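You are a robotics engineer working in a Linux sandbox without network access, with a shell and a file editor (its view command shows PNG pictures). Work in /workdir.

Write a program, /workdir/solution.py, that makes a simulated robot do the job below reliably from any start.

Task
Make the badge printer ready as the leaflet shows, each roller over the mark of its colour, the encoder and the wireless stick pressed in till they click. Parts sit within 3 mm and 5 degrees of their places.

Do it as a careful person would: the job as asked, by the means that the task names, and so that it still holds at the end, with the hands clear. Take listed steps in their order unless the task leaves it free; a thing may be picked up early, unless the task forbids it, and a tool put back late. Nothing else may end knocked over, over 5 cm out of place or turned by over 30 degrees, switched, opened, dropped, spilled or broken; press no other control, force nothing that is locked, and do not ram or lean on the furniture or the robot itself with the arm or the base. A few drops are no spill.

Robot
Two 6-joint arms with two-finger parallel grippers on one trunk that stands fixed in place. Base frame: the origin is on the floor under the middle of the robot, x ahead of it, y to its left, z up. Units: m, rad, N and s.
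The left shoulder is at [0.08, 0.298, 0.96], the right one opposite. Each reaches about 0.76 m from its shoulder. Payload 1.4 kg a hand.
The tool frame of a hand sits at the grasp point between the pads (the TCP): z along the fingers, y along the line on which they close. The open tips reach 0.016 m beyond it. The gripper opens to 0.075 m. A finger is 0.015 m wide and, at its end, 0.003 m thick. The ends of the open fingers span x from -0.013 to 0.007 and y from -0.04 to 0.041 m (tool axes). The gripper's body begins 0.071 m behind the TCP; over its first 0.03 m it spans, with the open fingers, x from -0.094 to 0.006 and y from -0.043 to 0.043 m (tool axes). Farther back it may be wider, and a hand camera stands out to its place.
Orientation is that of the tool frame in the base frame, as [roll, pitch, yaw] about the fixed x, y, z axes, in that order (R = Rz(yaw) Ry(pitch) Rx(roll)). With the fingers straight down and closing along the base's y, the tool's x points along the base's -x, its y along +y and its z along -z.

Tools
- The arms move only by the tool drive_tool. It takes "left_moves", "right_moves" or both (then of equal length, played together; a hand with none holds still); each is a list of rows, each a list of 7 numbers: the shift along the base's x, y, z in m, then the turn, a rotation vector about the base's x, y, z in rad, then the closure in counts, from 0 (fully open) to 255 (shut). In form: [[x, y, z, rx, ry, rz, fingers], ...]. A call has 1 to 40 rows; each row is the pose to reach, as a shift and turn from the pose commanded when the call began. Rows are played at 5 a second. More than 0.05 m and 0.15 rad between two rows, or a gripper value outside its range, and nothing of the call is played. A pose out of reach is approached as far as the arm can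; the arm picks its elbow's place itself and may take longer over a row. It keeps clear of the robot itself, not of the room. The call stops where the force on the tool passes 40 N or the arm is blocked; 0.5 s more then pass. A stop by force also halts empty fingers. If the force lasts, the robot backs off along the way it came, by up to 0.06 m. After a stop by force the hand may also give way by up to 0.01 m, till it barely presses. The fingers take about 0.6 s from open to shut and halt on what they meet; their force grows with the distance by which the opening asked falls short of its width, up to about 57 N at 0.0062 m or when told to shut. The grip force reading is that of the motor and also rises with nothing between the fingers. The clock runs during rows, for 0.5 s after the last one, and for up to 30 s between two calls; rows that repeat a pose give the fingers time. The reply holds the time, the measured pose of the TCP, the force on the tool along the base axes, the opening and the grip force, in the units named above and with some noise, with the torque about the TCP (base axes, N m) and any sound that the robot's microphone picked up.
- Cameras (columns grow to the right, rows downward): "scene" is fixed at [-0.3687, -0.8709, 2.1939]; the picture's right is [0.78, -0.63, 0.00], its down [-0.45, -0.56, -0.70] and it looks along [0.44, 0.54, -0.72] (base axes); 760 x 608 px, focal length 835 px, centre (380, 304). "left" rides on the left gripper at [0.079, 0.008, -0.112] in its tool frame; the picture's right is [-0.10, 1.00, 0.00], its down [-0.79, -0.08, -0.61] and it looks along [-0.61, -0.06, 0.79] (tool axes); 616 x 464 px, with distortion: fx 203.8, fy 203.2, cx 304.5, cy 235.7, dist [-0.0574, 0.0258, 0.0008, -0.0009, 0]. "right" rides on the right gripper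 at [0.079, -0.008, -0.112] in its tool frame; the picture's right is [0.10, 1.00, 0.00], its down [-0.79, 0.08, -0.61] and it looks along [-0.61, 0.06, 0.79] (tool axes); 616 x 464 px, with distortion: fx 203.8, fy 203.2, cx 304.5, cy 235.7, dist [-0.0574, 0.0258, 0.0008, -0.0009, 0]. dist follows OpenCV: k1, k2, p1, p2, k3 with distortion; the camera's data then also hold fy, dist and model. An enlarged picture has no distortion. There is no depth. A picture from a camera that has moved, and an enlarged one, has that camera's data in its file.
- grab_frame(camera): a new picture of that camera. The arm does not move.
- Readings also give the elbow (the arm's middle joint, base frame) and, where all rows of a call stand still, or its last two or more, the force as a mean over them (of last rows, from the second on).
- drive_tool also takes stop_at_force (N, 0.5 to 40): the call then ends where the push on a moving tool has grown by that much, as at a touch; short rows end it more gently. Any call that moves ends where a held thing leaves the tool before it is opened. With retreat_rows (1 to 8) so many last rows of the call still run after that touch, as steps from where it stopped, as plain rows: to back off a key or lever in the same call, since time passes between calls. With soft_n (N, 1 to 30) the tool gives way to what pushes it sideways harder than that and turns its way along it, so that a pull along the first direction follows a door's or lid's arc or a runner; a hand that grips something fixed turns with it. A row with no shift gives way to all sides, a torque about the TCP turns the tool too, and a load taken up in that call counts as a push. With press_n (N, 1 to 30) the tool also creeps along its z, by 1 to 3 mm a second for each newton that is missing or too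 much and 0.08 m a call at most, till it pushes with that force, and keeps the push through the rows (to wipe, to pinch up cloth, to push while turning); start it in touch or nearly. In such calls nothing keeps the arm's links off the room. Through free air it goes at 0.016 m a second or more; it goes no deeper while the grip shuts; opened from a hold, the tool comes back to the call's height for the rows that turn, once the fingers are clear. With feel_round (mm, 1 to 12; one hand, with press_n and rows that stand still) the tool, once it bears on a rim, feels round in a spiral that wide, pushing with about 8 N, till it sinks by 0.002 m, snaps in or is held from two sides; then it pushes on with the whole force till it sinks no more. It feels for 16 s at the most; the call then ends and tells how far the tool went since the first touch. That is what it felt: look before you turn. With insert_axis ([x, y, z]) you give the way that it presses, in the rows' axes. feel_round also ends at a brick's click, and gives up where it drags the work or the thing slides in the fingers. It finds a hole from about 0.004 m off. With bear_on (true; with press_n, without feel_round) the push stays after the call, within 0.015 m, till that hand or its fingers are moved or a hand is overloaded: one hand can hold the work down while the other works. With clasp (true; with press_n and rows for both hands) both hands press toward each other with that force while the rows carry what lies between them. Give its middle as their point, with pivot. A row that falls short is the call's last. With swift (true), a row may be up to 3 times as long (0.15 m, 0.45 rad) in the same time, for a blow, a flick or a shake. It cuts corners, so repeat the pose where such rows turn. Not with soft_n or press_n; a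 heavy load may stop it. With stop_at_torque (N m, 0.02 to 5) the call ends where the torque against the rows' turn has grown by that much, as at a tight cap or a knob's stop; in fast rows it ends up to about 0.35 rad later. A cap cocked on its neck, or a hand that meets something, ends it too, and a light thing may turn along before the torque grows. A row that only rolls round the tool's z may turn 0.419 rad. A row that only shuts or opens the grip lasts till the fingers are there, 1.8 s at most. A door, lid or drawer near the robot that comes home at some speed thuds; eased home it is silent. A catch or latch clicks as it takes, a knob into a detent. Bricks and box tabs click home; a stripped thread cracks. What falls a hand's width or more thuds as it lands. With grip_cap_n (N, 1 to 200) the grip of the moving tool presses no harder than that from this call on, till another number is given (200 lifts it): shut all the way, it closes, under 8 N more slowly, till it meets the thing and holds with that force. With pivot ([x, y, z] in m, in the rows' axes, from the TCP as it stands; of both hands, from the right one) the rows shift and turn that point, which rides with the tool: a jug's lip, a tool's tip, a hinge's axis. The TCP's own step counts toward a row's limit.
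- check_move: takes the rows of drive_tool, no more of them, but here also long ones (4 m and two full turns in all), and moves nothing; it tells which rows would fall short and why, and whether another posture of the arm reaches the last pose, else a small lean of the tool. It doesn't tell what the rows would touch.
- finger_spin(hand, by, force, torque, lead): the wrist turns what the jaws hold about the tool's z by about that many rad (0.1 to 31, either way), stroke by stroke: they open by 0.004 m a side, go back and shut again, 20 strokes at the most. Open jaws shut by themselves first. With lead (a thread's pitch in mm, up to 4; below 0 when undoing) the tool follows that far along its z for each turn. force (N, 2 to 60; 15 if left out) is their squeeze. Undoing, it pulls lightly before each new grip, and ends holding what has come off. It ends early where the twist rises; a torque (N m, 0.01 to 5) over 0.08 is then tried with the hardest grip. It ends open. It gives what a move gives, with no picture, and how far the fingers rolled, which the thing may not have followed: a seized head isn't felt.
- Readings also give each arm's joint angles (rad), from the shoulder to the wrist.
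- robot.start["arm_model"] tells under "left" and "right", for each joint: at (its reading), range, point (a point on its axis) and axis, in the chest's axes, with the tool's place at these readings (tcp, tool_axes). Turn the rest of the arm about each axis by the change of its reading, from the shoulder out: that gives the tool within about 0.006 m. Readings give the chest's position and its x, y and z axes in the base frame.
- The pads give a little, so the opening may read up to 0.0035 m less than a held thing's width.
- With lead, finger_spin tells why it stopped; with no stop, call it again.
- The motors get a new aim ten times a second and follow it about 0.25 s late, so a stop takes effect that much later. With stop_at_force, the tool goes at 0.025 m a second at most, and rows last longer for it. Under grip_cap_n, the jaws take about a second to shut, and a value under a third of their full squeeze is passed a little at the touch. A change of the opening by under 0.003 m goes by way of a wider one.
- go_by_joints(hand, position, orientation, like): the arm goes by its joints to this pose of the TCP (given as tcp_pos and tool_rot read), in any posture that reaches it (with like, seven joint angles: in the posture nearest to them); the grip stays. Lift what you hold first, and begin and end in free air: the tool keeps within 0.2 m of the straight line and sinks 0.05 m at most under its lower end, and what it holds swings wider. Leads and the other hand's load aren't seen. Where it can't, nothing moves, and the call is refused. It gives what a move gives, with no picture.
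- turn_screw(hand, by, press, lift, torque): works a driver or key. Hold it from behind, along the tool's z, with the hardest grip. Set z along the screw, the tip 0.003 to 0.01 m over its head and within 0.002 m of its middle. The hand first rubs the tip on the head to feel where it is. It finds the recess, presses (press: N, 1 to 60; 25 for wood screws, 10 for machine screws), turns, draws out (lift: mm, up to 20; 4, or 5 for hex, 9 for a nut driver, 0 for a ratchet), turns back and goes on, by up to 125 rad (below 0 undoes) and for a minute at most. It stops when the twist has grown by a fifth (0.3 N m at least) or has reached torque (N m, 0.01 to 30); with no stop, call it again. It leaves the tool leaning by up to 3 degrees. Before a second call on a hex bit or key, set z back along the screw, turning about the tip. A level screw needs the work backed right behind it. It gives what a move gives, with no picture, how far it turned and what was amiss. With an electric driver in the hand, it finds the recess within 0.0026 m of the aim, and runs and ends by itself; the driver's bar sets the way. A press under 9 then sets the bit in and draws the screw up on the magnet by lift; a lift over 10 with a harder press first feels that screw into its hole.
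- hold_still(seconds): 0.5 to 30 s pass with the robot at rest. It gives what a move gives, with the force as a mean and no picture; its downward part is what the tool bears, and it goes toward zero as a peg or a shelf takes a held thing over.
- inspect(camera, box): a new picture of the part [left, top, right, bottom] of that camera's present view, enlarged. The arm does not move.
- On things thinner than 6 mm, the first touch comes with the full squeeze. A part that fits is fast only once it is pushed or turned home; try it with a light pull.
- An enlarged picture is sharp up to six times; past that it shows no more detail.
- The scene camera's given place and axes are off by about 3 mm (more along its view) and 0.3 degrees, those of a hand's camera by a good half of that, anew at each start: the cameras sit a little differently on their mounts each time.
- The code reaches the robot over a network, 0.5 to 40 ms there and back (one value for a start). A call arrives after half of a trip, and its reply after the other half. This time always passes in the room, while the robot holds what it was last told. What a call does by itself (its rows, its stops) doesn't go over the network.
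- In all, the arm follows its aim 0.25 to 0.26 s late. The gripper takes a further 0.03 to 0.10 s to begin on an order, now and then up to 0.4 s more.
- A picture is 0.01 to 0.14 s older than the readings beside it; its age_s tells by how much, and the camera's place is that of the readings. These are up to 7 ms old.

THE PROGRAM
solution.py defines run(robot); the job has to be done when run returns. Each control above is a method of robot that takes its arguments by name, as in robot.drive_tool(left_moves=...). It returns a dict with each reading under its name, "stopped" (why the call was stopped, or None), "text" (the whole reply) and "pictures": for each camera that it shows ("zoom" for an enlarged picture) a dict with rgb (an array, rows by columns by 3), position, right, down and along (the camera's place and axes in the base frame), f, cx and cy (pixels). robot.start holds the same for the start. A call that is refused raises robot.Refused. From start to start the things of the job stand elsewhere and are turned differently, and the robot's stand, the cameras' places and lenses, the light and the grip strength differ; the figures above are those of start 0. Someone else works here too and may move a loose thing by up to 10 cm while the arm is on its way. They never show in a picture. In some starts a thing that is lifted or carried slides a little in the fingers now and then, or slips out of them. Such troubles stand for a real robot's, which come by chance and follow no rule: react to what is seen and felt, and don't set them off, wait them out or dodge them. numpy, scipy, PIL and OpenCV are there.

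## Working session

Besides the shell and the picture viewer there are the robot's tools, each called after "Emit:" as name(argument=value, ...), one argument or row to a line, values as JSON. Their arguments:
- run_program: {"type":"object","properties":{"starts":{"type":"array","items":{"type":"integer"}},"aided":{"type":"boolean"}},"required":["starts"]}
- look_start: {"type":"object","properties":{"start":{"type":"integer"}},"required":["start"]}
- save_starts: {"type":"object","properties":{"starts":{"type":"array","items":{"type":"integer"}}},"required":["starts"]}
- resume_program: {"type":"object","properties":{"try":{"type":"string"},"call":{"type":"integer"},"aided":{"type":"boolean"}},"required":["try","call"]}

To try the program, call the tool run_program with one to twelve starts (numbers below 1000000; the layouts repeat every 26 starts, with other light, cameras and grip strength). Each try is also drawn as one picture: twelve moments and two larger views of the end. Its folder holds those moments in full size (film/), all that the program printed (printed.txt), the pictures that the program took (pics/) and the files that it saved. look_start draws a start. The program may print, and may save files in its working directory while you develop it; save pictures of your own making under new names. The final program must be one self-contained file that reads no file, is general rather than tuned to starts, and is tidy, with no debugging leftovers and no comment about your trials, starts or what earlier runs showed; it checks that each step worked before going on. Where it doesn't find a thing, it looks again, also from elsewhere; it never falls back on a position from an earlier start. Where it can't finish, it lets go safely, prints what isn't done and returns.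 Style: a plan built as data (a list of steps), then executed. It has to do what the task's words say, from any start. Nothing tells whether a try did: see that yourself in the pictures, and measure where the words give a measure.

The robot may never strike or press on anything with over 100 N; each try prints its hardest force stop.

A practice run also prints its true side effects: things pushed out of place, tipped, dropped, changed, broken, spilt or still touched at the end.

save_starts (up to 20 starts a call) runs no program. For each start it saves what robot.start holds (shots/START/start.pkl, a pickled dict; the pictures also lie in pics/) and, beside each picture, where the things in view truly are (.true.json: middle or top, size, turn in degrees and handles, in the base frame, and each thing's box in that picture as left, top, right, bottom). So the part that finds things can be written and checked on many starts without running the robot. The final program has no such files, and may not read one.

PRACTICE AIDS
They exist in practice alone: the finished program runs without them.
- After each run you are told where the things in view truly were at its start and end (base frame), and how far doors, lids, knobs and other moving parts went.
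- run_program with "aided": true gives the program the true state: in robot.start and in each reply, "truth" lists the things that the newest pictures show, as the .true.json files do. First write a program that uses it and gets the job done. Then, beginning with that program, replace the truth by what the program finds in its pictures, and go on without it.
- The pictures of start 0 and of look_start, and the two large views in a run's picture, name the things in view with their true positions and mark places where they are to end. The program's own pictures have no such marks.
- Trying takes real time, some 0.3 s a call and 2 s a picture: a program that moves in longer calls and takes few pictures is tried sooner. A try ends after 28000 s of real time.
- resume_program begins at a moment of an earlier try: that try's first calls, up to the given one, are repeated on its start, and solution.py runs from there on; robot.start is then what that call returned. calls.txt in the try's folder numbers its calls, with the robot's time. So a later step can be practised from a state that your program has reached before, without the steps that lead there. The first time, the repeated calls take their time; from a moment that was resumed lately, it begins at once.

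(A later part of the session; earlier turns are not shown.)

```bash
cd /workdir/dev; cat src/a_geom.py src/b_arm.py src/c_vision.py
```

```text
from functools import lru_cache
from itertools import product

import cv2
import numpy as np
from numpy.linalg import inv, norm

MM = 1e-3
DEG = np.pi / 180
UP = np.array([0.0, 0.0, 1.0])
TABLE = 0.74


# ---------------------------------------------------------------- rigid motions

def turn(vector):
    """Rotation matrix of a rotation vector."""
    return cv2.Rodrigues(np.asarray(vector, float))[0]


def unturn(rotation):
    """Rotation vector of a rotation matrix."""
    m = rotation[:3, :3]
    axis = 0.5 * np.array([m[2, 1] - m[1, 2], m[0, 2] - m[2, 0], m[1, 0] - m[0, 1]])
    sine, cosine = norm(axis), 0.5 * (np.trace(m) - 1)
    if cosine < -0.99:
        return cv2.Rodrigues(np.ascontiguousarray(m))[0].ravel()
    return axis * (np.arctan2(sine, cosine) / sine if sine > 1e-12 else 1.0)


def frame(place=(0, 0, 0), rotation=None):
    pose = np.eye(4)
    pose[:3, 3] = place
    if rotation is not None:
        pose[:3, :3] = rotation
    return pose


def flat(x, y, z, yaw=0.0):
    """Pose of something that stands level."""
    return frame((x, y, z), turn((0, 0, yaw)))


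def nudge(step):
    """Pose of a six-vector: a shift, then a rotation vector."""
    return frame(step[:3], turn(step[3:]))


def offset(a, b):
    """The six-vector that leads from pose a to pose b, in the axes of a."""
    d = inv(a) @ b
    return np.r_[d[:3, 3], unturn(d)]


def adjoint(pose):
    """Carries six-vectors from the axes of a pose to those of its parent."""
    r, (x, y, z) = pose[:3, :3], pose[:3, 3]
    a = np.zeros((6, 6))
    a[:3, :3] = a[3:, 3:] = r
    a[:3, 3:] = np.array([[0, -z, y], [z, 0, -x], [-y, x, 0]]) @ r
    return a


def carry(pose, points):
    return np.asarray(points) @ pose[:3, :3].T + pose[:3, 3]


def carry_each(poses, points):
    return points @ poses[..., :3, :3].swapaxes(-1, -2) + poses[..., None, :3, 3]


def shifted(pose, shift):
    return frame(pose[:3, 3] + shift, pose[:3, :3])


def heading(pose):
    return np.arctan2(pose[1, 0], pose[0, 0])


def unit(v):
    return v / np.maximum(norm(v, axis=-1, keepdims=True), 1e-12)


def spread(mm, degrees):
    """Covariance of a six-vector from standard deviations."""
    return np.diag(np.r_[np.ones(3) * mm * MM, np.ones(3) * degrees * DEG] ** 2)


# ---------------------------------------------------------------- shapes

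# Colours relative to the table top; None where the colour is not known.
PAINTS = {
    "table": (1.0, 1.0, 1.0), "deck": (0.34, 0.34, 0.37), "black": (0.2, 0.2, 0.21),
    "grey": (0.62, 0.64, 0.7), "slate": (0.38, 0.42, 0.48), "beige": (1.2, 1.18, 1.13),
    "white": (1.3, 1.3, 1.3), "teal": (0.24, 0.8, 0.85), "red": (1.08, 0.3, 0.27),
    "blue": (0.3, 0.68, 1.28), "yellow": (1.35, 1.12, 0.3), "gold": (1.0, 0.78, 0.25),
    "orange": (1.3, 0.65, 0.15), "wood": (0.98, 0.72, 0.48), "purple": (0.8, 0.27, 0.65),
    "cyan": (0.2, 0.85, 1.15), "pink": (1.0, 0.2, 0.55), "olive": (0.62, 0.7, 0.56),
    "steel": None,
}
PAINT_NAMES = list(PAINTS)
PAINT_RGB = np.array([c or (np.nan,) * 3 for c in PAINTS.values()])


class Solid:
    """A convex outline (mm) drawn out along one of the axes; it may taper to a second outline."""

    def __init__(self, outline, axis, span, paint, fillet=0.0, smooth=False, taper=None):
        count = len(outline)
        across = [k for k in range(3) if k != axis]
        low, high = np.zeros((2, count, 3))
        low[:, across], high[:, across] = outline, outline if taper is None else taper
        low[:, axis], high[:, axis] = min(span), max(span)
        low, high = low * MM, high * MM
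        walls = unit(np.cross(np.roll(low, -1, 0) - low, high - low))
        walls *= np.sign(np.sum(walls * (low - low.mean(0)), 1))[:, None]
        cap = np.tile(np.eye(3)[axis], (count, 1))
        self.corners = np.r_[low, high]
        self.normals = np.r_[walls, -cap[:1], cap[:1]]
        self.levels = np.sum(self.normals * np.r_[low, low[:1], high[:1]], 1)
        self.paint, self.fillet = PAINT_NAMES.index(paint), fillet * MM
        none = np.zeros((count, 1))
        self.edges = np.r_[np.c_[low, high, walls, np.roll(walls, 1, 0), none + smooth],
                           np.c_[low, np.roll(low, -1, 0), walls, -cap, none],
                           np.c_[high, np.roll(high, -1, 0), walls, cap, none]]


def span(extent):
    return (-extent, extent) if np.isscalar(extent) else extent


def box(x, y, z, paint, **more):
    """A box; each extent is a half width or a pair of bounds."""
    (x0, x1), (y0, y1) = span(x), span(y)
    return Solid([(x0, y0), (x1, y0), (x1, y1), (x0, y1)], 2, span(z), paint, **more)


def rod(axis, centre, radius, extent, paint, sides=20):
    angles = (np.arange(sides) + 0.5) * 2 * np.pi / sides
    outline = np.c_[np.cos(angles), np.sin(angles)] * radius * 1.006 + centre
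    return Solid(outline, axis, span(extent), paint, smooth=True)


def both(extent):
    return [extent, (-extent[1], -extent[0])]


def lip(inner, width, z, bevel, side, centre=0.0):
    """Outline of a wall that is bevelled on its inner side."""
    points = [(inner, z[0]), (inner + width, z[0]), (inner + width, z[1]),
              (inner + bevel[0], z[1]), (inner, z[1] - bevel[1])]
    return [(centre + side * u, v) for u, v in points]


def rim(x, y, half_x, half_y, width, z, bevel, paint):
    """Four bevelled walls round an opening."""
    along_x = (x - half_x - width, x + half_x + width)
    along_y = (y - half_y - width, y + half_y + width)
    return ([Solid(lip(half_x, width, z, bevel, s, x), 1, along_y, paint) for s in (1, -1)]
            + [Solid(lip(half_y, width, z, bevel, s, y), 0, along_x, paint) for s in (1, -1)])


class Shape:
    """A rigid union of convex solids."""

    def __init__(self, solids):
        self.solids = solids
        self.normals = np.concatenate([s.normals for s in solids]).astype(np.float32)
        self.levels = np.concatenate([s.levels for s in solids]).astype(np.float32)
        sizes = [len(s.levels) for s in solids]
        self.first = np.cumsum([0] + sizes[:-1])
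        self.owner = np.repeat(np.arange(len(solids)), sizes)
        self.paints = np.array([s.paint for s in solids])
        self.corners = np.concatenate([s.corners for s in solids])
        self.low, self.high = self.corners.min(0), self.corners.max(0)
        self.middle = (self.low + self.high) / 2
        self.radius = norm(self.high - self.low) / 2
        pieces = []
        for solid in solids:
            for edge in solid.edges:
                a, b = edge[:3], edge[3:6]
                length = norm(b - a)
                if length < 0.4 * MM + 2 * solid.fillet:
                    continue
                trim = solid.fillet / length
                cuts = np.linspace(trim, 1 - trim, int(length / 0.02) + 2)[:, None]
                ends = a + cuts * (b - a)
                pieces += [np.r_[p, q, edge[6:], solid.fillet] for p, q in zip(ends, ends[1:])]
        self.edges = np.array(pieces)

    def cast(self, eye, rays):
        """Distance, face normal and paint where unit rays from the eye first meet the shape."""
        distance = np.full(len(rays), np.inf)
        normal, paint = np.zeros((len(rays), 3)), np.zeros(len(rays), int)
        towards = self.middle - eye
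        near = np.flatnonzero(towards @ towards - (rays @ towards) ** 2 < self.radius ** 2)
        if len(near):
            slope = self.normals @ rays[near].T.astype(np.float32)
            slope[np.abs(slope) < 1e-9] = 1e-9
            reach = (self.levels - self.normals @ eye).astype(np.float32)[:, None] / slope
            entries = np.where(slope < 0, reach, -np.inf)
            enter = np.maximum.reduceat(entries, self.first)
            leave = np.minimum.reduceat(np.where(slope > 0, reach, np.inf), self.first)
            enter[(enter > leave) | (enter < 0)] = np.inf
            solid, nearest = enter.argmin(0), enter.min(0)
            face = np.where(self.owner[:, None] == solid, entries, -np.inf).argmax(0)
            distance[near], normal[near], paint[near] = nearest, self.normals[face], self.paints[solid]
        return distance, normal, paint

    def gap(self, points):
        """Lower bound of the distance of points from the shape; negative inside."""
        heights = self.normals @ points.T.astype(np.float32) - self.levels[:, None]
        return np.maximum.reduceat(heights, self.first).min(0)


def cast(scene, eye, rays):
    """Like Shape.cast for a list of (shape, pose); a ray that meets nothing shows the table."""
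    distance = np.full(len(rays), np.inf)
    normal, paint = np.tile(UP, (len(rays), 1)), np.zeros(len(rays), int)
    for shape, pose in scene:
        r = pose[:3, :3]
        d, n, p = shape.cast((eye - pose[:3, 3]) @ r, rays @ r)
        nearer = d < distance
        distance[nearer], normal[nearer], paint[nearer] = d[nearer], n[nearer] @ r.T, p[nearer]
    return distance, normal, paint


def room(points, radii, wanted, obstacles):
    """For each set of balls, the least share of its wanted room that a ball has (at most 1)."""
    share = np.minimum((points[..., 2] - TABLE - radii) / wanted, 1.0)
    radii, wanted = np.broadcast_to(radii, share.shape), np.broadcast_to(wanted, share.shape)
    low, high = points.reshape(-1, 3).min(0), points.reshape(-1, 3).max(0)
    for shape, pose in obstacles:
        middle = carry(pose, shape.middle)
        if norm(middle - np.clip(middle, low, high)) < shape.radius + 0.08:
            local = carry(inv(pose), points)
            near = np.all(np.abs(local - shape.middle) < (shape.high - shape.low) / 2 + (radii + wanted)[..., None], -1)
            if near.any():
                share[near] = np.minimum(share[near], (shape.gap(local[near]) - radii[near]) / wanted[near])
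    return share.min(-1)


# ---------------------------------------------------------------- the arms

SIDES = {"left": 1, "right": -1}
SHOULDER = np.array([0.06, 0.3, 0.96])
SHOULDER_OFFSET, UPPER_ARM, FOREARM, WRIST = 0.02, 0.264, 0.2523, 0.074
TOOL_OFFSET = np.array([0.044, 0.0, 0.1664])
# Joint angles are counted from the arm that stands straight up, about these axes.
JOINT_AXES = (2, 1, 1, 1, 0, 2)
JOINT_LOW = np.array([-2.58, -1.536, 0.0, -1.295, -1.536, -2.059])
JOINT_HIGH = np.array([2.58, 2.059, 2.814, 1.776, 1.536, 2.059])
FULL_GAP = 0.075
PAD = np.array([0.5, 0.0, 10.5]) * MM


def spin(axis, angles):
    """Poses turned by some angles about one of the axes."""
    i, j = (axis + 1) % 3, (axis + 2) % 3
    poses = np.tile(np.eye(4), np.shape(angles) + (1, 1))
    poses[..., i, i] = poses[..., j, j] = np.cos(angles)
    poses[..., j, i], poses[..., i, j] = np.sin(angles), -np.sin(angles)
    return poses


def links(side, joints):
    """The frames behind each of the six joints, and that of the tool."""
    steps = (SHOULDER * (1, side, 1), (SHOULDER_OFFSET, 0, 0), (0, 0, UPPER_ARM),
             (0, 0, FOREARM), (0, 0, WRIST), (0, 0, 0))
    pose, frames = np.eye(4), []
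    for k, (step, axis) in enumerate(zip(steps, JOINT_AXES)):
        pose = pose @ frame(step) @ spin(axis, joints[..., k])
        frames.append(pose)
    return frames + [pose @ frame(TOOL_OFFSET)]


def twists(frames):
    """The six-vectors by which the joints move the hand, in the axes of the room."""
    return np.array([adjoint(pose)[:, 3 + axis] for pose, axis in zip(frames, JOINT_AXES)]).T


def postures(side, poses):
    """Joint angles for tool poses; out of reach, the elbow is straight."""
    r, place = poses[..., :3, :3], poses[..., :3, 3]
    wrist = place - r @ TOOL_OFFSET - SHOULDER * (1, side, 1)
    swing = np.arctan2(wrist[..., 1], wrist[..., 0])
    outward = np.stack([np.cos(swing), np.sin(swing), 0 * swing], -1)
    across = np.cross(UP, outward)
    lean = np.sum(r[..., 2] * across, -1)
    link = unit(r[..., 2] - lean[..., None] * across)
    hub = wrist - WRIST * link
    out, height = np.sum(hub * outward, -1) - SHOULDER_OFFSET, hub[..., 2]
    cosine = (out ** 2 + height ** 2 - UPPER_ARM ** 2 - FOREARM ** 2) / (2 * UPPER_ARM * FOREARM)
    bend = np.arccos(np.clip(cosine, -1, 1))
    lift = np.arctan2(out, height) - np.arctan2(FOREARM * np.sin(bend), UPPER_ARM + FOREARM * np.cos(bend))
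    pitch = np.arctan2(np.sum(link * outward, -1), link[..., 2]) % (2 * np.pi)
    x0 = np.cross(across, link)
    roll = np.arctan2(np.sum(r[..., 0] * np.cross(r[..., 2], x0), -1), np.sum(r[..., 0] * x0, -1))
    return np.stack([swing, lift, bend, pitch - lift - bend, -np.arcsin(np.clip(lean, -1, 1)), roll], -1)


def strain(joints):
    """The cost of postures near a joint's end or at full stretch; infinite where too near."""
    room = np.minimum(joints - JOINT_LOW, JOINT_HIGH - joints) / DEG
    least, easy = np.array([5, 5, 14, 5, 5, 5]), np.array([15, 15, 42, 15, 15, 15])
    cost = np.sum(np.clip((easy - room) / (easy - least), 0, None) ** 2, -1)
    return np.where(np.all(room > least, -1), cost, np.inf)


def hand_rotation(yaw, tilt):
    """The tool's axes, with the camera looking toward yaw and the fingers leaning that way by tilt."""
    return turn((0, 0, yaw)) @ turn((0, -tilt, 0)) @ np.diag([-1.0, 1.0, -1.0])


def from_angles(angles):
    roll, pitch, yaw = angles
    return turn((0, 0, yaw)) @ turn((0, pitch, 0)) @ turn((roll, 0, 0))


def to_angles(r):
    return [float(np.arctan2(r[2, 1], r[2, 2])), float(-np.arcsin(np.clip(r[2, 0], -1, 1))),
            float(np.arctan2(r[1, 0], r[0, 0]))]


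# Cuts through a shut finger, from the root to the tip: z, the bounds in x, the bounds in y (mm).
FINGER = np.array([(-62, -94, 6, 4, 25), (-51, -56, 5.6, 4, 25.2), (-10.5, -29.4, 6.5, 0.9, 7.3), (16, -5.1, 6, 0, 2.9)])
HAND_BODY = Shape([box((-96, 8), 62, (-88, -50), "black"), rod(2, (-44, 0), 30, (-200, -88), "black", 8)])


@lru_cache(maxsize=None)
def fingers(gap_mm):
    """The outer parts of both fingers at an opening."""
    def cut(row, side):
        _, x0, x1, y0, y1 = row
        return [(x, side * (y + gap_mm / 2)) for x, y in ((x0, y0), (x1, y0), (x1, y1), (x0, y1))]
    shape = Shape([Solid(cut(a, side), 2, (a[0], b[0]), "black", taper=cut(b, side))
                   for a, b in zip(FINGER[1:], FINGER[2:]) for side in (1, -1)])
    heights = shape.edges[:, [2, 5]]
    shape.edges = shape.edges[(np.ptp(heights, axis=1) > 0.1 * MM) | (heights[:, 0] > 0.015)]
    return shape


@lru_cache(maxsize=None)
def hand_balls(gap_mm):
    """Balls that outline the hand: place in the tool's axes, radius, and the room each should have."""
    balls = []
    for z in (16, 12, 8, 3, -3, -10.5, -19, -28, -39, -51, -57):
        x0, x1, *faces = (np.interp(z, FINGER[:, 0], FINGER[:, k]) for k in range(1, 5))
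        for x in np.linspace(x0, x1, 3 + (z < 5) + (z < -15)):
            balls += [(x, side * (y + gap_mm / 2), z, 0, 2.5 + 0.05 * (16 - z)) for y in faces for side in (1, -1)]
    half = max(43, 25 + gap_mm / 2)
    balls += [(x, y, z, 0, 8) for x in np.linspace(-96, 8, 5) for y in np.linspace(-half, half, 5) for z in (-62, -88)]
    balls += [(x, 0, -121, 7, 8) for x in (10, 35, 60)] + [(86, y, -121, 16, 9) for y in (-9, 9)]
    balls += [(-44, 0, -105, 32, 10), (-44, 0, -135, 32, 10), (-44, 0, -166, 42, 12)]
    return np.array(balls) * MM


# ---------------------------------------------------------------- fitting shapes to pictures

def tint(colours):
    """The hue and saturation of colours, whatever their brightness."""
    logs = np.log(colours + np.float32(6))
    return logs - logs.mean(-1, keepdims=True)


PAINT_TINTS = np.nan_to_num(tint(PAINT_RGB * 110))


def likeness(tints, paints):
    """How well tints suit paints, from 0 to 1; gloss and shade may weaken a tint."""
    wanted = PAINT_TINTS[paints]
    size = norm(wanted, axis=-1)
    share = np.clip(np.sum(tints * wanted, -1) / (size ** 2 + 1e-6), 0.5, 1.25)
    return np.exp(-0.5 * np.sum((tints - share[..., None] * wanted) ** 2, -1) / (0.11 + 0.06 * size) ** 2)


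def table_tint(rgb):
    """The commonest tint in the brighter half of a picture."""
    colours = cv2.blur(rgb, (5, 5))[::6, ::6].reshape(-1, 3).astype(np.float32)
    tints = tint(colours[colours.sum(1) >= np.median(colours.sum(1))])
    best = np.median(tints, 0)
    for width in (0.1, 0.05, 0.03):
        best = np.average(tints, 0, np.exp(-0.5 * np.sum((tints - best) ** 2, 1) / width ** 2) + 1e-9)
    return best


class View:
    """A picture without distortion, the pose of its camera, and the tint that grey has in it."""

    def __init__(self, picture, pose=None, grey=None):
        self.rgb = picture["rgb"]
        self.grey = table_tint(self.rgb) if grey is None else grey
        self.f = picture["f"]
        self.centre = np.array([picture["cx"], picture["cy"]]) - 0.5
        self.size = np.array(self.rgb.shape[1::-1])
        self.pose = camera_pose(picture) if pose is None else pose
        self.soft = cv2.GaussianBlur(self.rgb.astype(np.float32), (0, 0), 0.6)

    def project(self, points):
        """Pixels and depths of points."""
        local = (points - self.pose[:3, 3]) @ self.pose[:3, :3]
        depth = local[..., 2]
        return self.f * local[..., :2] / np.maximum(depth, 1e-4)[..., None] + self.centre, depth

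    def rays(self, pixels):
        return unit(np.c_[(pixels - self.centre) / self.f, np.ones(len(pixels))]) @ self.pose[:3, :3].T

    def holds(self, pixels, margin=0):
        return np.all((pixels > margin) & (pixels < self.size - 1 - margin), -1)

    def sample(self, pixels):
        grid = pixels.reshape(len(pixels), -1, 2).astype(np.float32)
        colours = cv2.remap(self.soft, grid, None, cv2.INTER_LINEAR, borderMode=cv2.BORDER_REPLICATE)
        return colours.reshape(pixels.shape[:-1] + (3,))


def camera_pose(picture):
    u, _, v = np.linalg.svd(np.array([picture["right"], picture["down"], picture["along"]]).T)
    return frame(picture["position"], u @ v)


class Strokes:
    """The short pieces of a shape's edges that a view should show."""

    def __init__(self, view, shape, pose, others=(), length=14.0, most=700):
        self.view = view
        eye = view.pose[:3, 3]
        e = shape.edges
        a, b = carry(pose, e[:, :3]), carry(pose, e[:, 3:6])
        n1, n2 = e[:, 6:9] @ pose[:3, :3].T, e[:, 9:12] @ pose[:3, :3].T
        facing1, facing2 = np.sum(n1 * (eye - a), 1) > 0, np.sum(n2 * (eye - a), 1) > 0
        contour = facing1 != facing2
        (pa, da), (pb, db) = view.project(a), view.project(b)
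        keep = contour | (facing1 & facing2 & (e[:, 12] == 0) & (e[:, 13] < 0.7 * MM))
        keep &= (np.minimum(da, db) > 0.02) & (view.holds(pa) | view.holds(pb))
        keep &= norm(pb - pa, axis=1) > 1.5
        keep = np.flatnonzero(keep)
        pixels = norm(pb - pa, axis=1)[keep]
        length = max(length, pixels.sum() / (2 * most))
        counts = np.maximum(np.round(pixels / length), 1).astype(int)
        index = np.repeat(keep, counts)
        parts = np.repeat(counts, counts)
        share = (np.arange(len(index)) - np.repeat(np.cumsum(counts) - counts, counts) + 0.5) / parts
        points = a[index] + share[:, None] * (b - a)[index]
        tangent = unit((pb - pa)[index])
        normal = np.c_[-tangent[:, 1], tangent[:, 0]]
        at = view.project(points)[0]
        rays = view.rays(np.r_[at, at + 0.4 * normal, at - 0.4 * normal])
        distance, face, paint = (x.reshape((3, len(at)) + x.shape[1:])
                                 for x in cast([(shape, pose), *others], eye, rays))
        own = norm(points - eye, axis=1)
        slack = 0.3 * MM + 4 * own / view.f
        seam = (paint[1] == paint[2]) & (np.sum(face[1] * face[2], 1) > 0.93)
        seam &= np.abs(np.minimum(distance[1], 9) - np.minimum(distance[2], 9)) < slack
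        shown = (distance[0] > own - 0.3 * MM) & ~seam & view.holds(at, 3)

        sides = n1[index] + n2[index]
        outward = unit(np.cross((b - a)[index], points - eye))
        outward *= np.sign(np.sum(outward * sides, 1))[:, None]
        rounding = np.where(contour[index, None], outward - sides, unit(sides) - sides)
        points = points + rounding * (e[index, 13] * (e[index, 12] == 0))[:, None]
        shade = 0.55 + 0.45 * np.clip(face[..., 2], 0, 1)
        colour = PAINT_RGB[paint] * shade[..., None]
        step = np.nan_to_num((colour[1] - colour[2]) / (colour[1] + colour[2]).mean(1, keepdims=True))

        self.points, self.tangent, self.normal = points[shown], tangent[shown], normal[shown]
        self.step = step[shown]
        self.paints, self.known = paint[1:, shown], np.isfinite(distance[1:, shown])
        self.length = (norm(pb - pa, axis=1)[index] / parts)[shown]
        self.weight = np.clip(self.length / length, 0.2, 1.0)
        self.at, depth = view.project(self.points)
        # How each stroke moves in the picture for a nudge of the shape in its own axes.
        rows = np.zeros((len(depth), 2, 3))
        rows[:, 0, 0] = rows[:, 1, 1] = view.f
        rows[:, :, 2] = view.centre - self.at
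        rows = rows / depth[:, None, None] @ view.pose[:3, :3].T @ pose[:3, :3]
        local = carry(inv(pose), self.points)
        self.flow = np.concatenate([rows, np.cross(local[:, None], rows)], 2)
        self.slopes = np.einsum("nk,nkj->nj", self.normal, self.flow)

    def edges(self, reach, keep=5):
        """Offsets and strengths (0 to 1) of the best edges across each stroke."""
        if not len(self.at):
            return np.zeros((2, 0, keep))
        across = np.arange(-reach - 2, reach + 3)
        along = np.linspace(-0.42, 0.42, 7) * self.length[:, None]
        grid = (self.at[:, None, None] + across[None, :, None, None] * self.normal[:, None, None]
                + along[:, None, :, None] * self.tangent[:, None, None])
        profile = self.view.sample(grid).mean(2)
        change = profile[:, 2:] - profile[:, :-2]
        size = norm(change, axis=2) + 1e-6
        left, middle, right = size[:, :-2], size[:, 1:-1], size[:, 2:]
        peak = (middle > left) & (middle >= right)
        place = across[2:-2] + 0.5 * (left - right) / np.minimum(left - 2 * middle + right, -1e-6)
        contrast = middle / (profile[:, 2:-2].mean(2) + 25)
        agreement = np.einsum("nkc,nc->nk", change[:, 1:-1], unit(self.step)) / middle
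        trust = np.clip(norm(self.step, axis=1) / 0.5, 0, 0.92)[:, None]
        strength = peak * contrast ** 2 / (contrast ** 2 + 0.07 ** 2)
        strength *= 1 - trust + trust * np.clip((agreement - 0.1) / 0.65, 0, 1)
        tints = tint(profile) - self.view.grey
        for side, paints, known in zip((tints[:, 4:], tints[:, :-4]), self.paints, self.known):
            strength[known] *= 0.15 + 0.85 * likeness(side[known], paints[known, None])
        best = np.argsort(-strength, 1)[:, :keep]
        return np.take_along_axis(np.where(peak, place, 0), best, 1), np.take_along_axis(strength, best, 1)


class Fit:
    """A fitted pose, what the pictures tell about it, and the share of edges that were seen."""

    def __init__(self, pose, information=None, quality=0.0, count=0.0):
        self.pose, self.quality, self.count = pose, quality, count
        self.information = np.zeros((6, 6)) if information is None else information


def settle(steps, slopes, weight, places, strengths, mean, precision, widths):
    """Improves several guesses of a nudge at once, pulling strokes onto the nearest edges."""
    for width in widths:
        miss = places - (steps @ slopes.T)[:, :, None]
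        likely = strengths * np.exp(-0.5 * (miss / width) ** 2)
        total = likely.sum(2) + 0.12
        pull = weight / total / max(width, 0.8) ** 2
        share = likely.sum(2) * pull
        information = np.einsum("hn,ni,nj->hij", share, slopes, slopes, optimize=True)
        push = ((likely * places).sum(2) * pull) @ slopes + 4 * precision @ mean
        steps = np.linalg.solve(information + 4 * precision, push[..., None])[..., 0]
    away = steps - mean
    score = np.log(total / 0.12) @ weight - 2 * np.einsum("hi,ij,hj->h", away, precision, away)
    return steps, score, information, np.minimum(likely.sum(2), 1)


def align(views, shape, prior, covariance, others=(), start=None, rounds=3, guesses=1500):
    """Fits a shape to the edges in some views, from a prior pose with its covariance."""
    random = np.random.default_rng(0)
    covariance = covariance + spread(0.01, 0.002)
    precision = inv(covariance)
    root = np.linalg.cholesky(covariance)
    fit = Fit(prior if start is None else start)
    for left in range(rounds - 1, -1, -1):
        strokes = [Strokes(view, shape, fit.pose, others) for view in views]
        slopes = np.concatenate([s.slopes for s in strokes])
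        weight = np.concatenate([s.weight for s in strokes])
        if len(slopes) < 6:
            return Fit(fit.pose)
        scale = (0.12, 0.4, 1.0)[min(left, 2)]
        scatter = scale * np.percentile(norm(slopes @ root, axis=1), 75)
        reach = int(np.clip(3 * scatter + 3, 4, 45))
        places, strengths = np.concatenate([s.edges(reach, 4 + reach // 8) for s in strokes], 1)
        steps = np.zeros((1, 6))
        width = np.clip(scatter / 3, 1.2, 5.0)
        if left and scatter > 1.0:
            bins = np.arange(-reach, reach + 1)
            table = (strengths[:, None] * np.exp(-0.5 * ((places[:, None] - bins[:, None]) / width) ** 2)).max(2)
            tried = random.normal(size=(guesses, 6)) @ root.T * scale
            cells = np.clip(np.round(tried @ slopes.T).astype(int) + reach, 0, 2 * reach)
            order = np.argsort(-table[np.arange(len(slopes)), cells] @ weight)
            steps = np.r_[steps, tried[order[:15]]]
        widths = np.r_[np.geomspace(width, 0.8, 6), 0.8]
        steps, score, information, seen = settle(
            steps, slopes, weight, places, strengths, offset(fit.pose, prior), precision, widths)
        best = score.argmax()
        fit = Fit(fit.pose @ nudge(steps[best]), information[best] / 4,
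                  seen[best] @ weight / weight.sum(), seen[best] @ weight)
    return fit
```

```bash
cd /workdir/dev; cat src/d_things.py src/e_motion.py
```

```text
# ---------------------------------------------------------------- the things of the job
# All measures in mm. The printer's x points away from its front, its y to the catcher's end.
# A part has the printer's axes when it is in place; its origin is the middle of its bottom.

DECK = 62
HOPPER_Y, CATCHER_Y, ROLLER_Y, SOCKET_X = -131, 130, 26, -48


def tray(half_x, half_y, height, wall, floor, paint):
    return ([box(half_x, half_y, (0, floor), paint)]
            + [box(x, half_y, (0, height), paint) for x in both((half_x - wall, half_x))]
            + [box(half_x, y, (0, height), paint) for y in both((half_y - wall, half_y))])


def bearings(half_y, notch_y, foot, floor, top, paint):
    """Two walls, each with two bevelled notches for the rollers' axles."""
    a, b, bevel = notch_y - 3.5, notch_y + 3.5, top - 4.1
    middle = [(-a, foot), (a, foot), (a, bevel), (a - 2.9, top), (2.9 - a, top), (-a, bevel)]
    end = np.array([(b, foot), (half_y, foot), (half_y, top), (b + 2.9, top), (b, bevel)])
    return [solid for x in both((30.5, 37.1)) for solid in
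            [Solid(outline, 0, x, paint) for outline in (middle, end, end * (-1, 1))]
            + [box(x, y, (foot, floor), paint) for y in both((a, b))]]


def printer_solids():
    solids = [box(66, 188, (5.6, 56.7), "beige", fillet=6), box(62, 184, (56.7, DECK), "deck", fillet=1.5)]
    solids += [box(26, y, (DECK, DECK + 0.2), paint) for y, paint in zip(both((20, 32)), ("red", "blue"))]
    solids += rim(0, 0, 43.7, 73.6, 2.7, (DECK, DECK + 6.1), (1.5, 3), "black")
    solids += rim(0, 0, 15.3, 9.3, 2.1, (DECK, DECK + 7), (1.2, 2), "grey")
    solids += rim(0, HOPPER_Y, 30.5, 47, 3.2, (DECK, DECK + 9), (2, 4), "grey")
    solids += rim(0, CATCHER_Y, 30.5, 48.5, 3.1, (DECK, DECK + 7), (2, 4), "teal")
    solids += rim(SOCKET_X, CATCHER_Y, 2.6, 6.4, 3, (DECK, DECK + 9), (1, 1), "steel")
    solids += bearings(46, ROLLER_Y, DECK, DECK + 10, DECK + 23, "grey")
    lips = (DECK, DECK + 38)
    for side, y in zip((1, -1), both((56, 68.7))):
        solids += [box(29.4, y, (DECK, DECK + 27), "grey"), Solid(lip(65.4, 3.3, lips, (2.2, 5), side), 0, span(32.7), "grey")]
        solids += [Solid(lip(29.4, 3.3, lips, (2.2, 5), s), 1, y, "grey") for s in (1, -1)]
    solids += [box((-66.2, -66), (-60, 140), (16.8, 46.3), "black"), box((-66.35, -66), (-24, 29), (22.5, 41), "olive")]
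    return solids + [box((-66.2, -66), (-93.9 - 9 * k, -90.1 - 9 * k), (19.7, 43.7), "black") for k in range(8)]


def roller_solids(radius, paint):
    return [rod(0, (0, 0), radius, 28, paint), rod(0, (0, 0), 3, 38, "steel", 8)]


def cassette_solids():
    ribbon = [((-9.5, 9.5), "cyan")] + [(y, "yellow") for y in both((9.5, 28.5))] + [(y, "pink") for y in both((28.5, 36))]
    return (tray(29, 65, 28, 2.5, 1.5, "black") + [box(25.2, y, (1.5, 2), paint) for y, paint in ribbon]
            + [rod(0, (y, 15), 12, 26.5, "purple") for y in (48, -48)])


def hopper_solids():
    return ([box(30, 46.4, (0, 3), "slate")] + [box(30, y, (0, 52), "slate") for y in both((44.4, 46.4))]
            + [box(x, y, (0, 52), "slate") for x in both((28, 30)) for y in both((15.3, 46.4))])


def holds(axis, width, xs, ys, zs, cost=0.0, banks=(0,)):
    """Places where the pads may meet a part, closing along its x (0) or y (1); the first cost least."""
    return [(np.array([x, y, z]) * MM, axis, width * MM, bank * DEG,
             cost + 0.15 * (xs.index(x) + ys.index(y) + zs.index(z)) + abs(bank) / 6)
            for x in xs for y in ys for z in zs for bank in banks]


class Thing:
    """Something in the room: its shape and, once it has been seen, its pose."""

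    def __init__(self, name, solids):
        self.name, self.shape = name, Shape(solids)
        self.block = Shape([box(*zip(self.shape.low / MM, self.shape.high / MM), "table")])
        self.outline = self.block.edges[:, :3]
        self.pose = self.first_pose = None

    def correct(self, step):
        if self.pose is not None:
            self.pose = self.pose @ nudge(step)


class Part(Thing):
    """A thing to be fitted to another, and its weight (N).

    It meets its guides at some height over its seat, which catch it from some distance,
    and it may be let go at some heights."""

    def __init__(self, name, solids, weight, base, place, guide, catch, grips, drops=(0,), clicks=False):
        super().__init__(name, solids)
        self.weight, self.base, self.place = weight, base, frame(np.array(place) * MM)
        self.guide, self.catch, self.drops = guide * MM, catch * MM, np.array(drops) * MM
        self.holds, self.clicks = grips, clicks

    def seat(self):
        return self.base.pose @ self.place


def make_parts(printer):
    """The parts in the order of the leaflet."""
    banks = (0, 4, -4, 8, -8, 12, -12)
    hopper = Part("hopper", hopper_solids(), 0.8, printer, (0, HOPPER_Y, DECK), 9, 2.2,
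                  holds(0, 60, (0,), (31, -31), (38,), cost=0.3)
                  + holds(1, 2, (0, 15, -15), (45.4, -45.4), (40,), cost=0.5))
    return [
        Part("feed roller", roller_solids(11, "red"), 0.3, printer, (0, ROLLER_Y, DECK + 13), 13, 2.4,
             holds(1, 22, (0, 8, -8), (0,), (0, 2))),
        Part("cleaning roller", roller_solids(8, "blue"), 0.2, printer, (0, -ROLLER_Y, DECK + 13), 13, 2.4,
             holds(1, 16, (0, 8, -8), (0,), (0, 2))),
        Part("encoder", [box(15, 9, (0, 20), "yellow")], 0.1, printer, (0, 0, DECK), 7, 1.3,
             holds(1, 18, (0,), (0,), (17, 19)) + holds(0, 30, (0,), (0,), (17, 19)), drops=(0, 3), clicks=True),
        Part("ribbon cassette", cassette_solids(), 0.8, printer, (0, 0, DECK + 27), 11, 2.2,
             holds(0, 58, (0,), (0, 20, -20, 38, -38), (17,))
             + holds(1, 29, (0, 12, -12), (50.5, -50.5), (17,), cost=1.0), drops=(0, 3)),
        Part("hood", [box(43, 73, (0, 62), "teal"), box(7, 28, (59, 80), "black", fillet=3)], 1.6, printer, (0, 0, DECK), 38, 2.2,
             holds(1, 56, (0,), (0,), (72,)) + holds(0, 14, (0,), (0, 12, -12), (72,))),
        hopper,
        Part("card stack", [box(27, 43, (0, 20), "white")], 1.2, hopper, (0, 0, 3), 49, 1.1,
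             holds(0, 54, (0,), (0, 5, -5, 10, -10, 28, -28), (15.5,), banks=banks), drops=(19, 24, 30, 36, 42)),
        Part("card weight", [box(26, 41, (0, 8), "gold"), box(5, 14, (6, 20), "gold", fillet=1.5)], 2.9, hopper, (0, 0, 23), 29, 1.8,
             holds(1, 28, (0,), (0,), (17.5,)) + holds(0, 10, (0,), (0,), (17.5,)), drops=(0, 6, 12)),
        Part("hopper lid", [box(27.5, 43.9, (0, 6), "teal"), box(30, 46.4, (6, 8.5), "teal"),
                            box(5, 18, (6.5, 23), "black", fillet=2)], 0.5, hopper, (0, 0, 46), 6, 1.1,
             holds(1, 36, (0,), (0,), (18,)) + holds(0, 10, (0,), (0,), (18,))),
        Part("catcher", tray(30, 48, 28, 2.6, 2.5, "beige"), 0.4, printer, (0, CATCHER_Y, DECK), 7, 2.2,
             holds(0, 60, (0,), (0, 18, -18, 34, -34), (19,))
             + holds(1, 2.6, (0, 15, -15), (46.7, -46.7), (19,), cost=0.5)
             + holds(0, 2.6, (28.7, -28.7), (0, 18, -18, 32, -32), (19,), cost=0.5)),
        Part("wireless stick", [box(4.5, 9, (9, 38), "orange", fillet=1), box(2.25, 6, (0, 9), "steel")], 0.1,
             printer, (SOCKET_X, CATCHER_Y, DECK), 9, 1.3,
             holds(1, 18, (0,), (0,), (28, 33)) + holds(0, 9, (0,), (0,), (28, 33)), clicks=True),
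    ]


def make_fixtures():
    return [
        Thing("printer", printer_solids()),
        Thing("leaflet", [Solid([(-96, 0), (-92, 0), (60, 263), (56, 265)], 1, span(210), "white")]),
        Thing("roller rest", [box(42, 46, (0, 4), "wood")] + bearings(44, 24, 4, 14, 24, "wood")),
        Thing("stick stand", [box(16.5, 14.3, (0, 10), "wood")] + rim(0, 0, 2.6, 6.4, 5.1, (10, 18.5), (2, 2), "wood")),
    ]


# ---------------------------------------------------------------- what is known, and how well

JITTER = spread(0.15, 0.08)


class Belief:
    """The doubts about the arms' errors and about the things' poses, as one covariance."""

    def __init__(self):
        self.covariance, self.slots = np.zeros((0, 0)), {}

    def renew(self, member, covariance):
        """Gives a member a doubt of its own, unrelated to the others."""
        if member not in self.slots:
            size = len(self.covariance)
            self.slots[member] = np.arange(size, size + len(covariance))
            self.covariance = np.pad(self.covariance, (0, len(covariance)))
        self.fade(member, 0.0, covariance)

    def fade(self, member, keep, covariance):
        """Keeps a share of a member's last unknowns, and adds new doubt to them."""
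        slots = self.slots[member][-len(covariance):]
        self.covariance[slots] *= np.reshape(keep, (-1, 1))
        self.covariance[:, slots] *= keep
        self.covariance[np.ix_(slots, slots)] += covariance

    def effects(self, arm, thing):
        """How the unknowns move a thing, in its own axes, as an arm's camera sees it."""
        rows = np.zeros((6, len(self.covariance)))
        rows[:, self.slots[thing]] = np.eye(6)
        rows[:, self.slots[arm]] = -adjoint(inv(thing.pose)) @ arm.effects()
        return rows

    def doubt(self, arm, thing):
        rows = self.effects(arm, thing)
        return rows @ self.covariance @ rows.T + JITTER

    def learn(self, arm, thing, fit):
        """Takes in a fit that began from the present pose and doubt of a thing."""
        doubt = self.doubt(arm, thing)
        gain = self.covariance @ self.effects(arm, thing).T @ inv(doubt)
        self.covariance -= gain @ (doubt - inv(inv(doubt) + fit.information)) @ gain.T
        self.covariance = (self.covariance + self.covariance.T) / 2
        seen, noise = inv(arm.tool) @ fit.pose, JITTER @ inv(doubt) @ offset(thing.pose, fit.pose)
        for rest in (0, noise):
            step = gain @ (offset(thing.pose, arm.tool @ seen) - rest)
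            for member, slots in self.slots.items():
                member.correct(step[slots])


# ---------------------------------------------------------------- moving an arm

# Each joint sticks until its aim leads by some angle, and its link has some play against its motor.
STICKING = np.array([0.48, 1.55, 0.95, 0.75, 0.85, 0.9]) * DEG
PLAY = np.array([0.21, 0.1, 0.05, 0.05, 0.11, 0.1]) * DEG
SCATTER = np.array([0.1, 0.15, 0.2, 0.12, 0.1, 0.12]) * DEG
LEAST_STEP = 0.07 * DEG
STIFFNESS = np.array([80.0, 80, 80, 11, 11, 11])
FOLDED = np.array([50, 0, 100, 68, 0, 0]) * DEG
LEFT_OVER = spread(0.9, 0.22)
GRIP_FORCE = 30


def directions(steps):
    """The way that each joint goes in each step; a run too short to be made counts as standing still."""
    runs = np.cumsum(np.diff(steps >= 0, axis=0, prepend=True), axis=0)
    totals = np.array([np.bincount(run, step)[run] for run, step in zip(runs.T, steps.T)]).T
    return np.sign(totals) * (np.abs(totals) > LEAST_STEP)


class Trouble(Exception):
    """A step did not come off; what is in the hand is still there."""


class Arm:
    """An arm with its camera. Joint angles are those of the links, short of their constant errors."""

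    def __init__(self, robot, name, belief):
        self.robot, self.name, self.side, self.belief = robot, name, SIDES[name], belief
        self.shoulder = frame(SHOULDER * (1, self.side, 1))
        self.aim = self.reading(robot.start)
        self.motors = postures(self.side, self.aim)
        self.lens, self.grey = robot.start["pictures"][name], None
        self.mount = inv(self.aim) @ camera_pose(self.lens)
        self.sticking, self.sag = STICKING.copy(), np.zeros(6)
        self.gap = self.opening = FULL_GAP
        self.held = self.hold = None
        self.heard = ""
        # Six errors each: the shoulder's pose, the joints' zeros, what is left at the tool, the links' play.
        self.errors = np.zeros(24)
        belief.renew(self, np.diag(np.r_[np.diag(spread(4, 0.5)), np.full(6, 2 * DEG) ** 2, np.diag(LEFT_OVER), PLAY ** 2]))
        self.correct(0)

    def reading(self, reply):
        return frame(reply[self.name + "_tcp_pos"], from_angles(reply[self.name + "_tool_rot"]))

    def correct(self, step):
        self.errors += step
        self.root = self.shoulder @ nudge(self.errors[:6]) @ inv(self.shoulder)
        self.joints = self.motors + self.errors[18:]
        self.tool = self.frames(self.joints)[-1]
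        if self.held:
            self.held.pose = self.tool @ self.hold

    def frames(self, joints):
        frames = [self.root @ pose for pose in links(self.side, joints + self.errors[6:12])]
        return frames[:6] + [frames[6] @ nudge(self.errors[12:18])]

    def joints_for(self, tools):
        return postures(self.side, inv(self.root) @ tools @ inv(nudge(self.errors[12:18]))) - self.errors[6:12]

    def effects(self):
        frames = self.frames(self.joints)
        return np.c_[adjoint(self.shoulder), twists(frames), adjoint(frames[-1]), twists(frames)]

    def take_in(self, reply, passed=(), brisk=False):
        """Follows the readings, after the motors have passed some angles.

        A link trails its motor in a slow move and runs ahead of it at the end of a brisk one.
        The further the arm has gone, the less is known about its small errors."""
        path = np.array([self.motors, *passed, postures(self.side, self.reading(reply))])
        play, keep, doubt = self.errors[18:], np.ones(6), np.zeros(6)
        for step in np.diff(path, axis=0):
            moved, thrown = np.abs(step) > 0.05 * DEG, brisk & (np.abs(step) > 0.6 * DEG)
            taken_up = moved & ((play - step) * np.sign(step) < -PLAY)
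            play = np.where(thrown, np.sign(step) * 0.6 * PLAY, np.where(taken_up, -np.sign(step) * PLAY, play - moved * step))
            keep = keep * ~(thrown | taken_up)
            doubt = np.where(thrown, 0.55, np.where(moved, 0.3, doubt))
        new = 1 - np.exp(-norm(path[-1] - path[0]) / (30 * DEG))
        self.errors[12:] = np.r_[self.errors[12:18] * np.sqrt(1 - new), play]
        self.belief.fade(self, np.r_[np.full(6, np.sqrt(1 - new)), keep],
                         np.diag(np.r_[new * np.diag(LEFT_OVER), (doubt * PLAY) ** 2]))
        self.motors, self.gap = path[-1], max(reply[self.name + "_finger_gap"], 0.0)
        self.force = np.array(reply.get(self.name + "_mean force", reply[self.name + "_wrist_force"]))
        self.heard += reply["text"]
        self.correct(0)

    # -- seeing

    def body(self):
        return [(fingers(round(self.gap / MM)), self.tool), (HAND_BODY, self.tool)]

    def picture(self, box):
        picture = self.robot.inspect(camera=self.name, box=[int(v) for v in box])["pictures"]["zoom"]
        return View(picture, self.tool @ self.mount, self.grey)

    def picture_of(self, points, margin=12):
        """An enlarged picture that holds some points."""
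        local = carry(inv(self.tool @ self.mount), points)
        slopes = local[:, :2] / np.maximum(local[:, 2:], 0.03)
        pixels = slopes * self.lens["f"] + (self.lens["cx"], self.lens["cy"])
        size = np.array(self.lens["rgb"].shape[1::-1])
        low, high = np.clip([pixels.min(0) - margin, pixels.max(0) + margin], 0.1 * size, 0.9 * size)
        half = max(np.max((high - low) / size), 0.18) * size / 2
        middle = np.clip((low + high) / 2, half, size - half)
        return self.picture([*(middle - half), *(middle + half)])

    def find_fingers(self):
        """Finds out how the camera sits on the hand."""
        shape = fingers(round(self.gap / MM))
        view = self.picture_of(carry(self.tool, shape.corners[shape.corners[:, 2] > -0.02]), 25)
        fit = align([view], shape, self.tool, 2 * spread(1.7, 0.05), [(HAND_BODY, self.tool)])
        if fit.quality > 0.25:
            self.mount = inv(fit.pose) @ self.tool @ self.mount

    # -- keeping clear

    def room(self, joints, gap, obstacles, load=None, least=0.0):
        """For some postures, the share of their wanted room that the hand, its load and the forearm have."""
        frames, balls = self.frames(joints), hand_balls(round(gap / MM))
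        if load is not None:
            balls = np.r_[balls, np.c_[load, np.zeros((len(load), 2))]]
        forearm = np.array([(0, 0, FOREARM * share, 0.036, 0.015) for share in (0.4, 0.6, 0.8, 1)])
        points = np.concatenate([carry_each(frames[6], balls[:, :3]), carry_each(frames[2], forearm[:, :3])], -2)
        balls = np.r_[balls, forearm]
        return room(points, balls[:, 3], np.maximum(balls[:, 4], least), obstacles)

    def line(self, start, end):
        """Postures along a straight line of the tool."""
        way = np.r_[end[:3, 3] - start[:3, 3], unturn(end[:3, :3] @ start[:3, :3].T)]
        shares = np.linspace(0, 1, int(norm(way[:3]) / 0.005) + 2)
        tools = np.array([frame(start[:3, 3] + s * way[:3], turn(s * way[3:]) @ start[:3, :3]) for s in shares])
        return np.clip(self.joints_for(tools), JOINT_LOW + 2.5 * DEG, JOINT_HIGH - 2.5 * DEG)

    def travel(self, goal, obstacles):
        """Goes up, across and down to a pose of the tool, no higher than it takes to keep clear."""
        load = carry(self.hold, self.held.outline) if self.held else None
        gap = max(self.gap, self.opening)
        points = np.r_[hand_balls(round(gap / MM))[:, :3], np.zeros((0, 3)) if load is None else load]
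        routes = []
        for level, fold in [(z, 0) for z in np.arange(0.77, 0.94, 0.02)] + [(z, f) for f in (0.3, 0.6, 1) for z in (0.86, 0.92)]:
            up, down = (self.line(pose, shifted(pose, UP * max(level - carry(pose, points)[:, 2].min(), 0)))
                        for pose in (self.tool, goal))
            stops = np.array([up[-1], up[-1], down[-1], down[-1]])
            stops[1:3, 1:5] += fold * (FOLDED[1:5] - stops[1:3, 1:5])
            across = np.concatenate([np.linspace(a, b, int(norm(b - a) / 0.04) + 2) for a, b in zip(stops, stops[1:])])
            routes.append((self.room(across, gap, obstacles, load, 0.025).min(), np.r_[up, across, down[::-1]]))
            if routes[-1][0] >= 1:
                break
        share, route = max(routes, key=lambda option: option[0])
        if share < 0.1:
            raise Trouble("there is no free way")
        self.follow(route, 0.028)

    def fold(self, obstacles):
        folded = FOLDED * (self.side, 1, 1, 1, 1, 1)
        if norm(self.joints - folded) > 0.1:
            self.travel(self.frames(folded)[-1], obstacles)

    # -- driving

    def go_to(self, pose):
        """Goes through free air to a pose as the readings give it."""
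        self.robot.go_by_joints(hand=self.name, position=pose[:3, 3].tolist(), orientation=to_angles(pose))
        self.aim = pose
        self.take_in(self.robot.hold_still(seconds=0.8), brisk=True)

    def drive(self, aims, passed=(), brisk=False, **options):
        """Plays aims for the motors, in as many rows and calls as that takes."""
        poses = [self.aim]
        for pose in links(self.side, np.array(aims))[-1]:
            start, way = poses[-1], offset(poses[-1], pose)
            count = int(max(norm(way[:3]) / 0.045, norm(way[3:]) / 0.12)) + 1
            poses += [start @ nudge(way * k / count) for k in range(1, count)] + [pose]
        closure = int(round(255 * (1 - self.opening / FULL_GAP)))
        poses = poses[1:]
        while poses:
            rows = np.array([[*(pose[:3, 3] - self.aim[:3, 3]), *unturn(pose[:3, :3] @ self.aim[:3, :3].T)] for pose in poses[:40]])
            rows = rows[np.maximum.accumulate(norm(rows[:, 3:], axis=1)) < 2.0]
            reply = self.robot.drive_tool(**{self.name + "_moves": [row + [closure] for row in rows.tolist()]}, **options)
            if reply["stopped"]:
                self.aim = self.reading(reply)
                self.take_in(reply, brisk=True)
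                raise Trouble("the arm was stopped: " + reply["stopped"])
            self.aim, poses = poses[len(rows) - 1], poses[len(rows):]
        self.take_in(reply, passed, brisk)

    def bearing(self, joints, force):
        """The lead of the aim with which the hand's load, or else its pads, can push with some force."""
        frames = self.frames(joints)
        point = carry(frames[-1] @ self.hold, self.held.shape.middle) if self.held else carry(frames[-1], PAD)
        return twists(frames).T @ np.r_[force, np.cross(point, force)] / STIFFNESS

    def follow(self, route, pace, push=None, free=True, urge=0.0):
        """Goes along postures at some metres a row, leading each joint by its friction, and relaxes there."""
        places = links(self.side, route)[-1][:, :3, 3]
        lengths = np.maximum(norm(np.diff(places, axis=0), axis=1), 0.25 * norm(np.diff(route, axis=0), axis=1))
        marks = np.r_[0, np.cumsum(lengths + 1e-9)]
        count = int(marks[-1] / pace + 2 + 2 * (marks[-1] > 2 * pace))
        speeds = np.minimum(np.minimum(np.arange(1, count + 1) / 2, np.arange(count, 0, -1) ** 1.5 / 6), 1)
        path = np.array([np.interp(np.cumsum(speeds) / speeds.sum() * marks[-1], marks, joint) for joint in route.T]).T
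        ways = directions(np.diff(path, axis=0, prepend=[self.joints]))
        motors, aims = [self.motors], []
        for joints, way in zip(path, ways):
            motors.append(np.where(way, joints + way * PLAY, motors[-1]))
            reach = norm((links(self.side, joints)[-1] - self.shoulder)[:2, 3])
            rest = motors[-1] + self.sag - (0, 0.6 * DEG * reach, 0, 0, 0, 0)
            if self.held:
                rest = rest + self.bearing(joints, UP * self.held.weight)
            aims.append(rest + way * (self.sticking * (1, 0.3 + 1.72 * reach, 1, 1, 1, 1) + urge))
        aims += aims[-1:] * 2
        if push is not None:
            aims += [aims[-1] + share * self.bearing(path[-1], push) for share in (0.3, 0.6, 0.85, 1, 1, 1, 0.5)]
        turns = [angles for angles, before, after in zip(motors[1:], ways, ways[1:]) if np.any(before != after)]
        self.drive(aims + [rest], turns, pace > 0.015)
        short = np.clip((motors[-1] - self.motors) * ways[-1], -0.6 * DEG, 0.6 * DEG)
        if free:
            needed = short + urge * np.abs(ways[-1])
            self.sag = np.clip(self.sag + 0.2 * needed * ways[-1], -0.6 * DEG, 0.6 * DEG)
            self.sticking = np.clip(self.sticking + 0.12 * needed * (pace < 0.015), 0.6 * STICKING, 1.5 * STICKING)
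        return short

    def glide(self, goal, pace=0.008, **more):
        self.follow(self.line(self.tool, goal), pace, **more)

    def settle(self, goal, focus, limits, tries=4):
        """Brings a frame on the tool to within some limits of a pose, moving as few joints as will do."""
        urge = np.zeros(6)
        for _ in range(tries):
            miss = offset(self.tool @ focus, goal) / limits
            effects = adjoint(inv(self.tool @ focus)) @ twists(self.frames(self.joints)) / limits[:, None]
            options = []
            for chosen in product((0, 1), repeat=6):
                used = effects * chosen
                step = np.linalg.solve(used.T @ used + np.eye(6) / (4 * DEG) ** 2, used.T @ miss)
                if np.all(np.abs(step[np.flatnonzero(chosen)]) > LEAST_STEP):
                    options.append((np.sum((miss - used @ step) ** 2) + np.sum((used * SCATTER) ** 2), step))
            step = min(options, key=lambda option: option[0])[1]
            if norm(miss) < 1 or not step.any():
                break
            urge += 0.5 * self.follow(np.array([self.joints, self.joints + step]), 0.005, urge=urge)

    def set_fingers(self, opening):
        self.opening = opening
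        self.drive([postures(self.side, self.aim)] * (3 if opening else 7), grip_cap_n=GRIP_FORCE)
```

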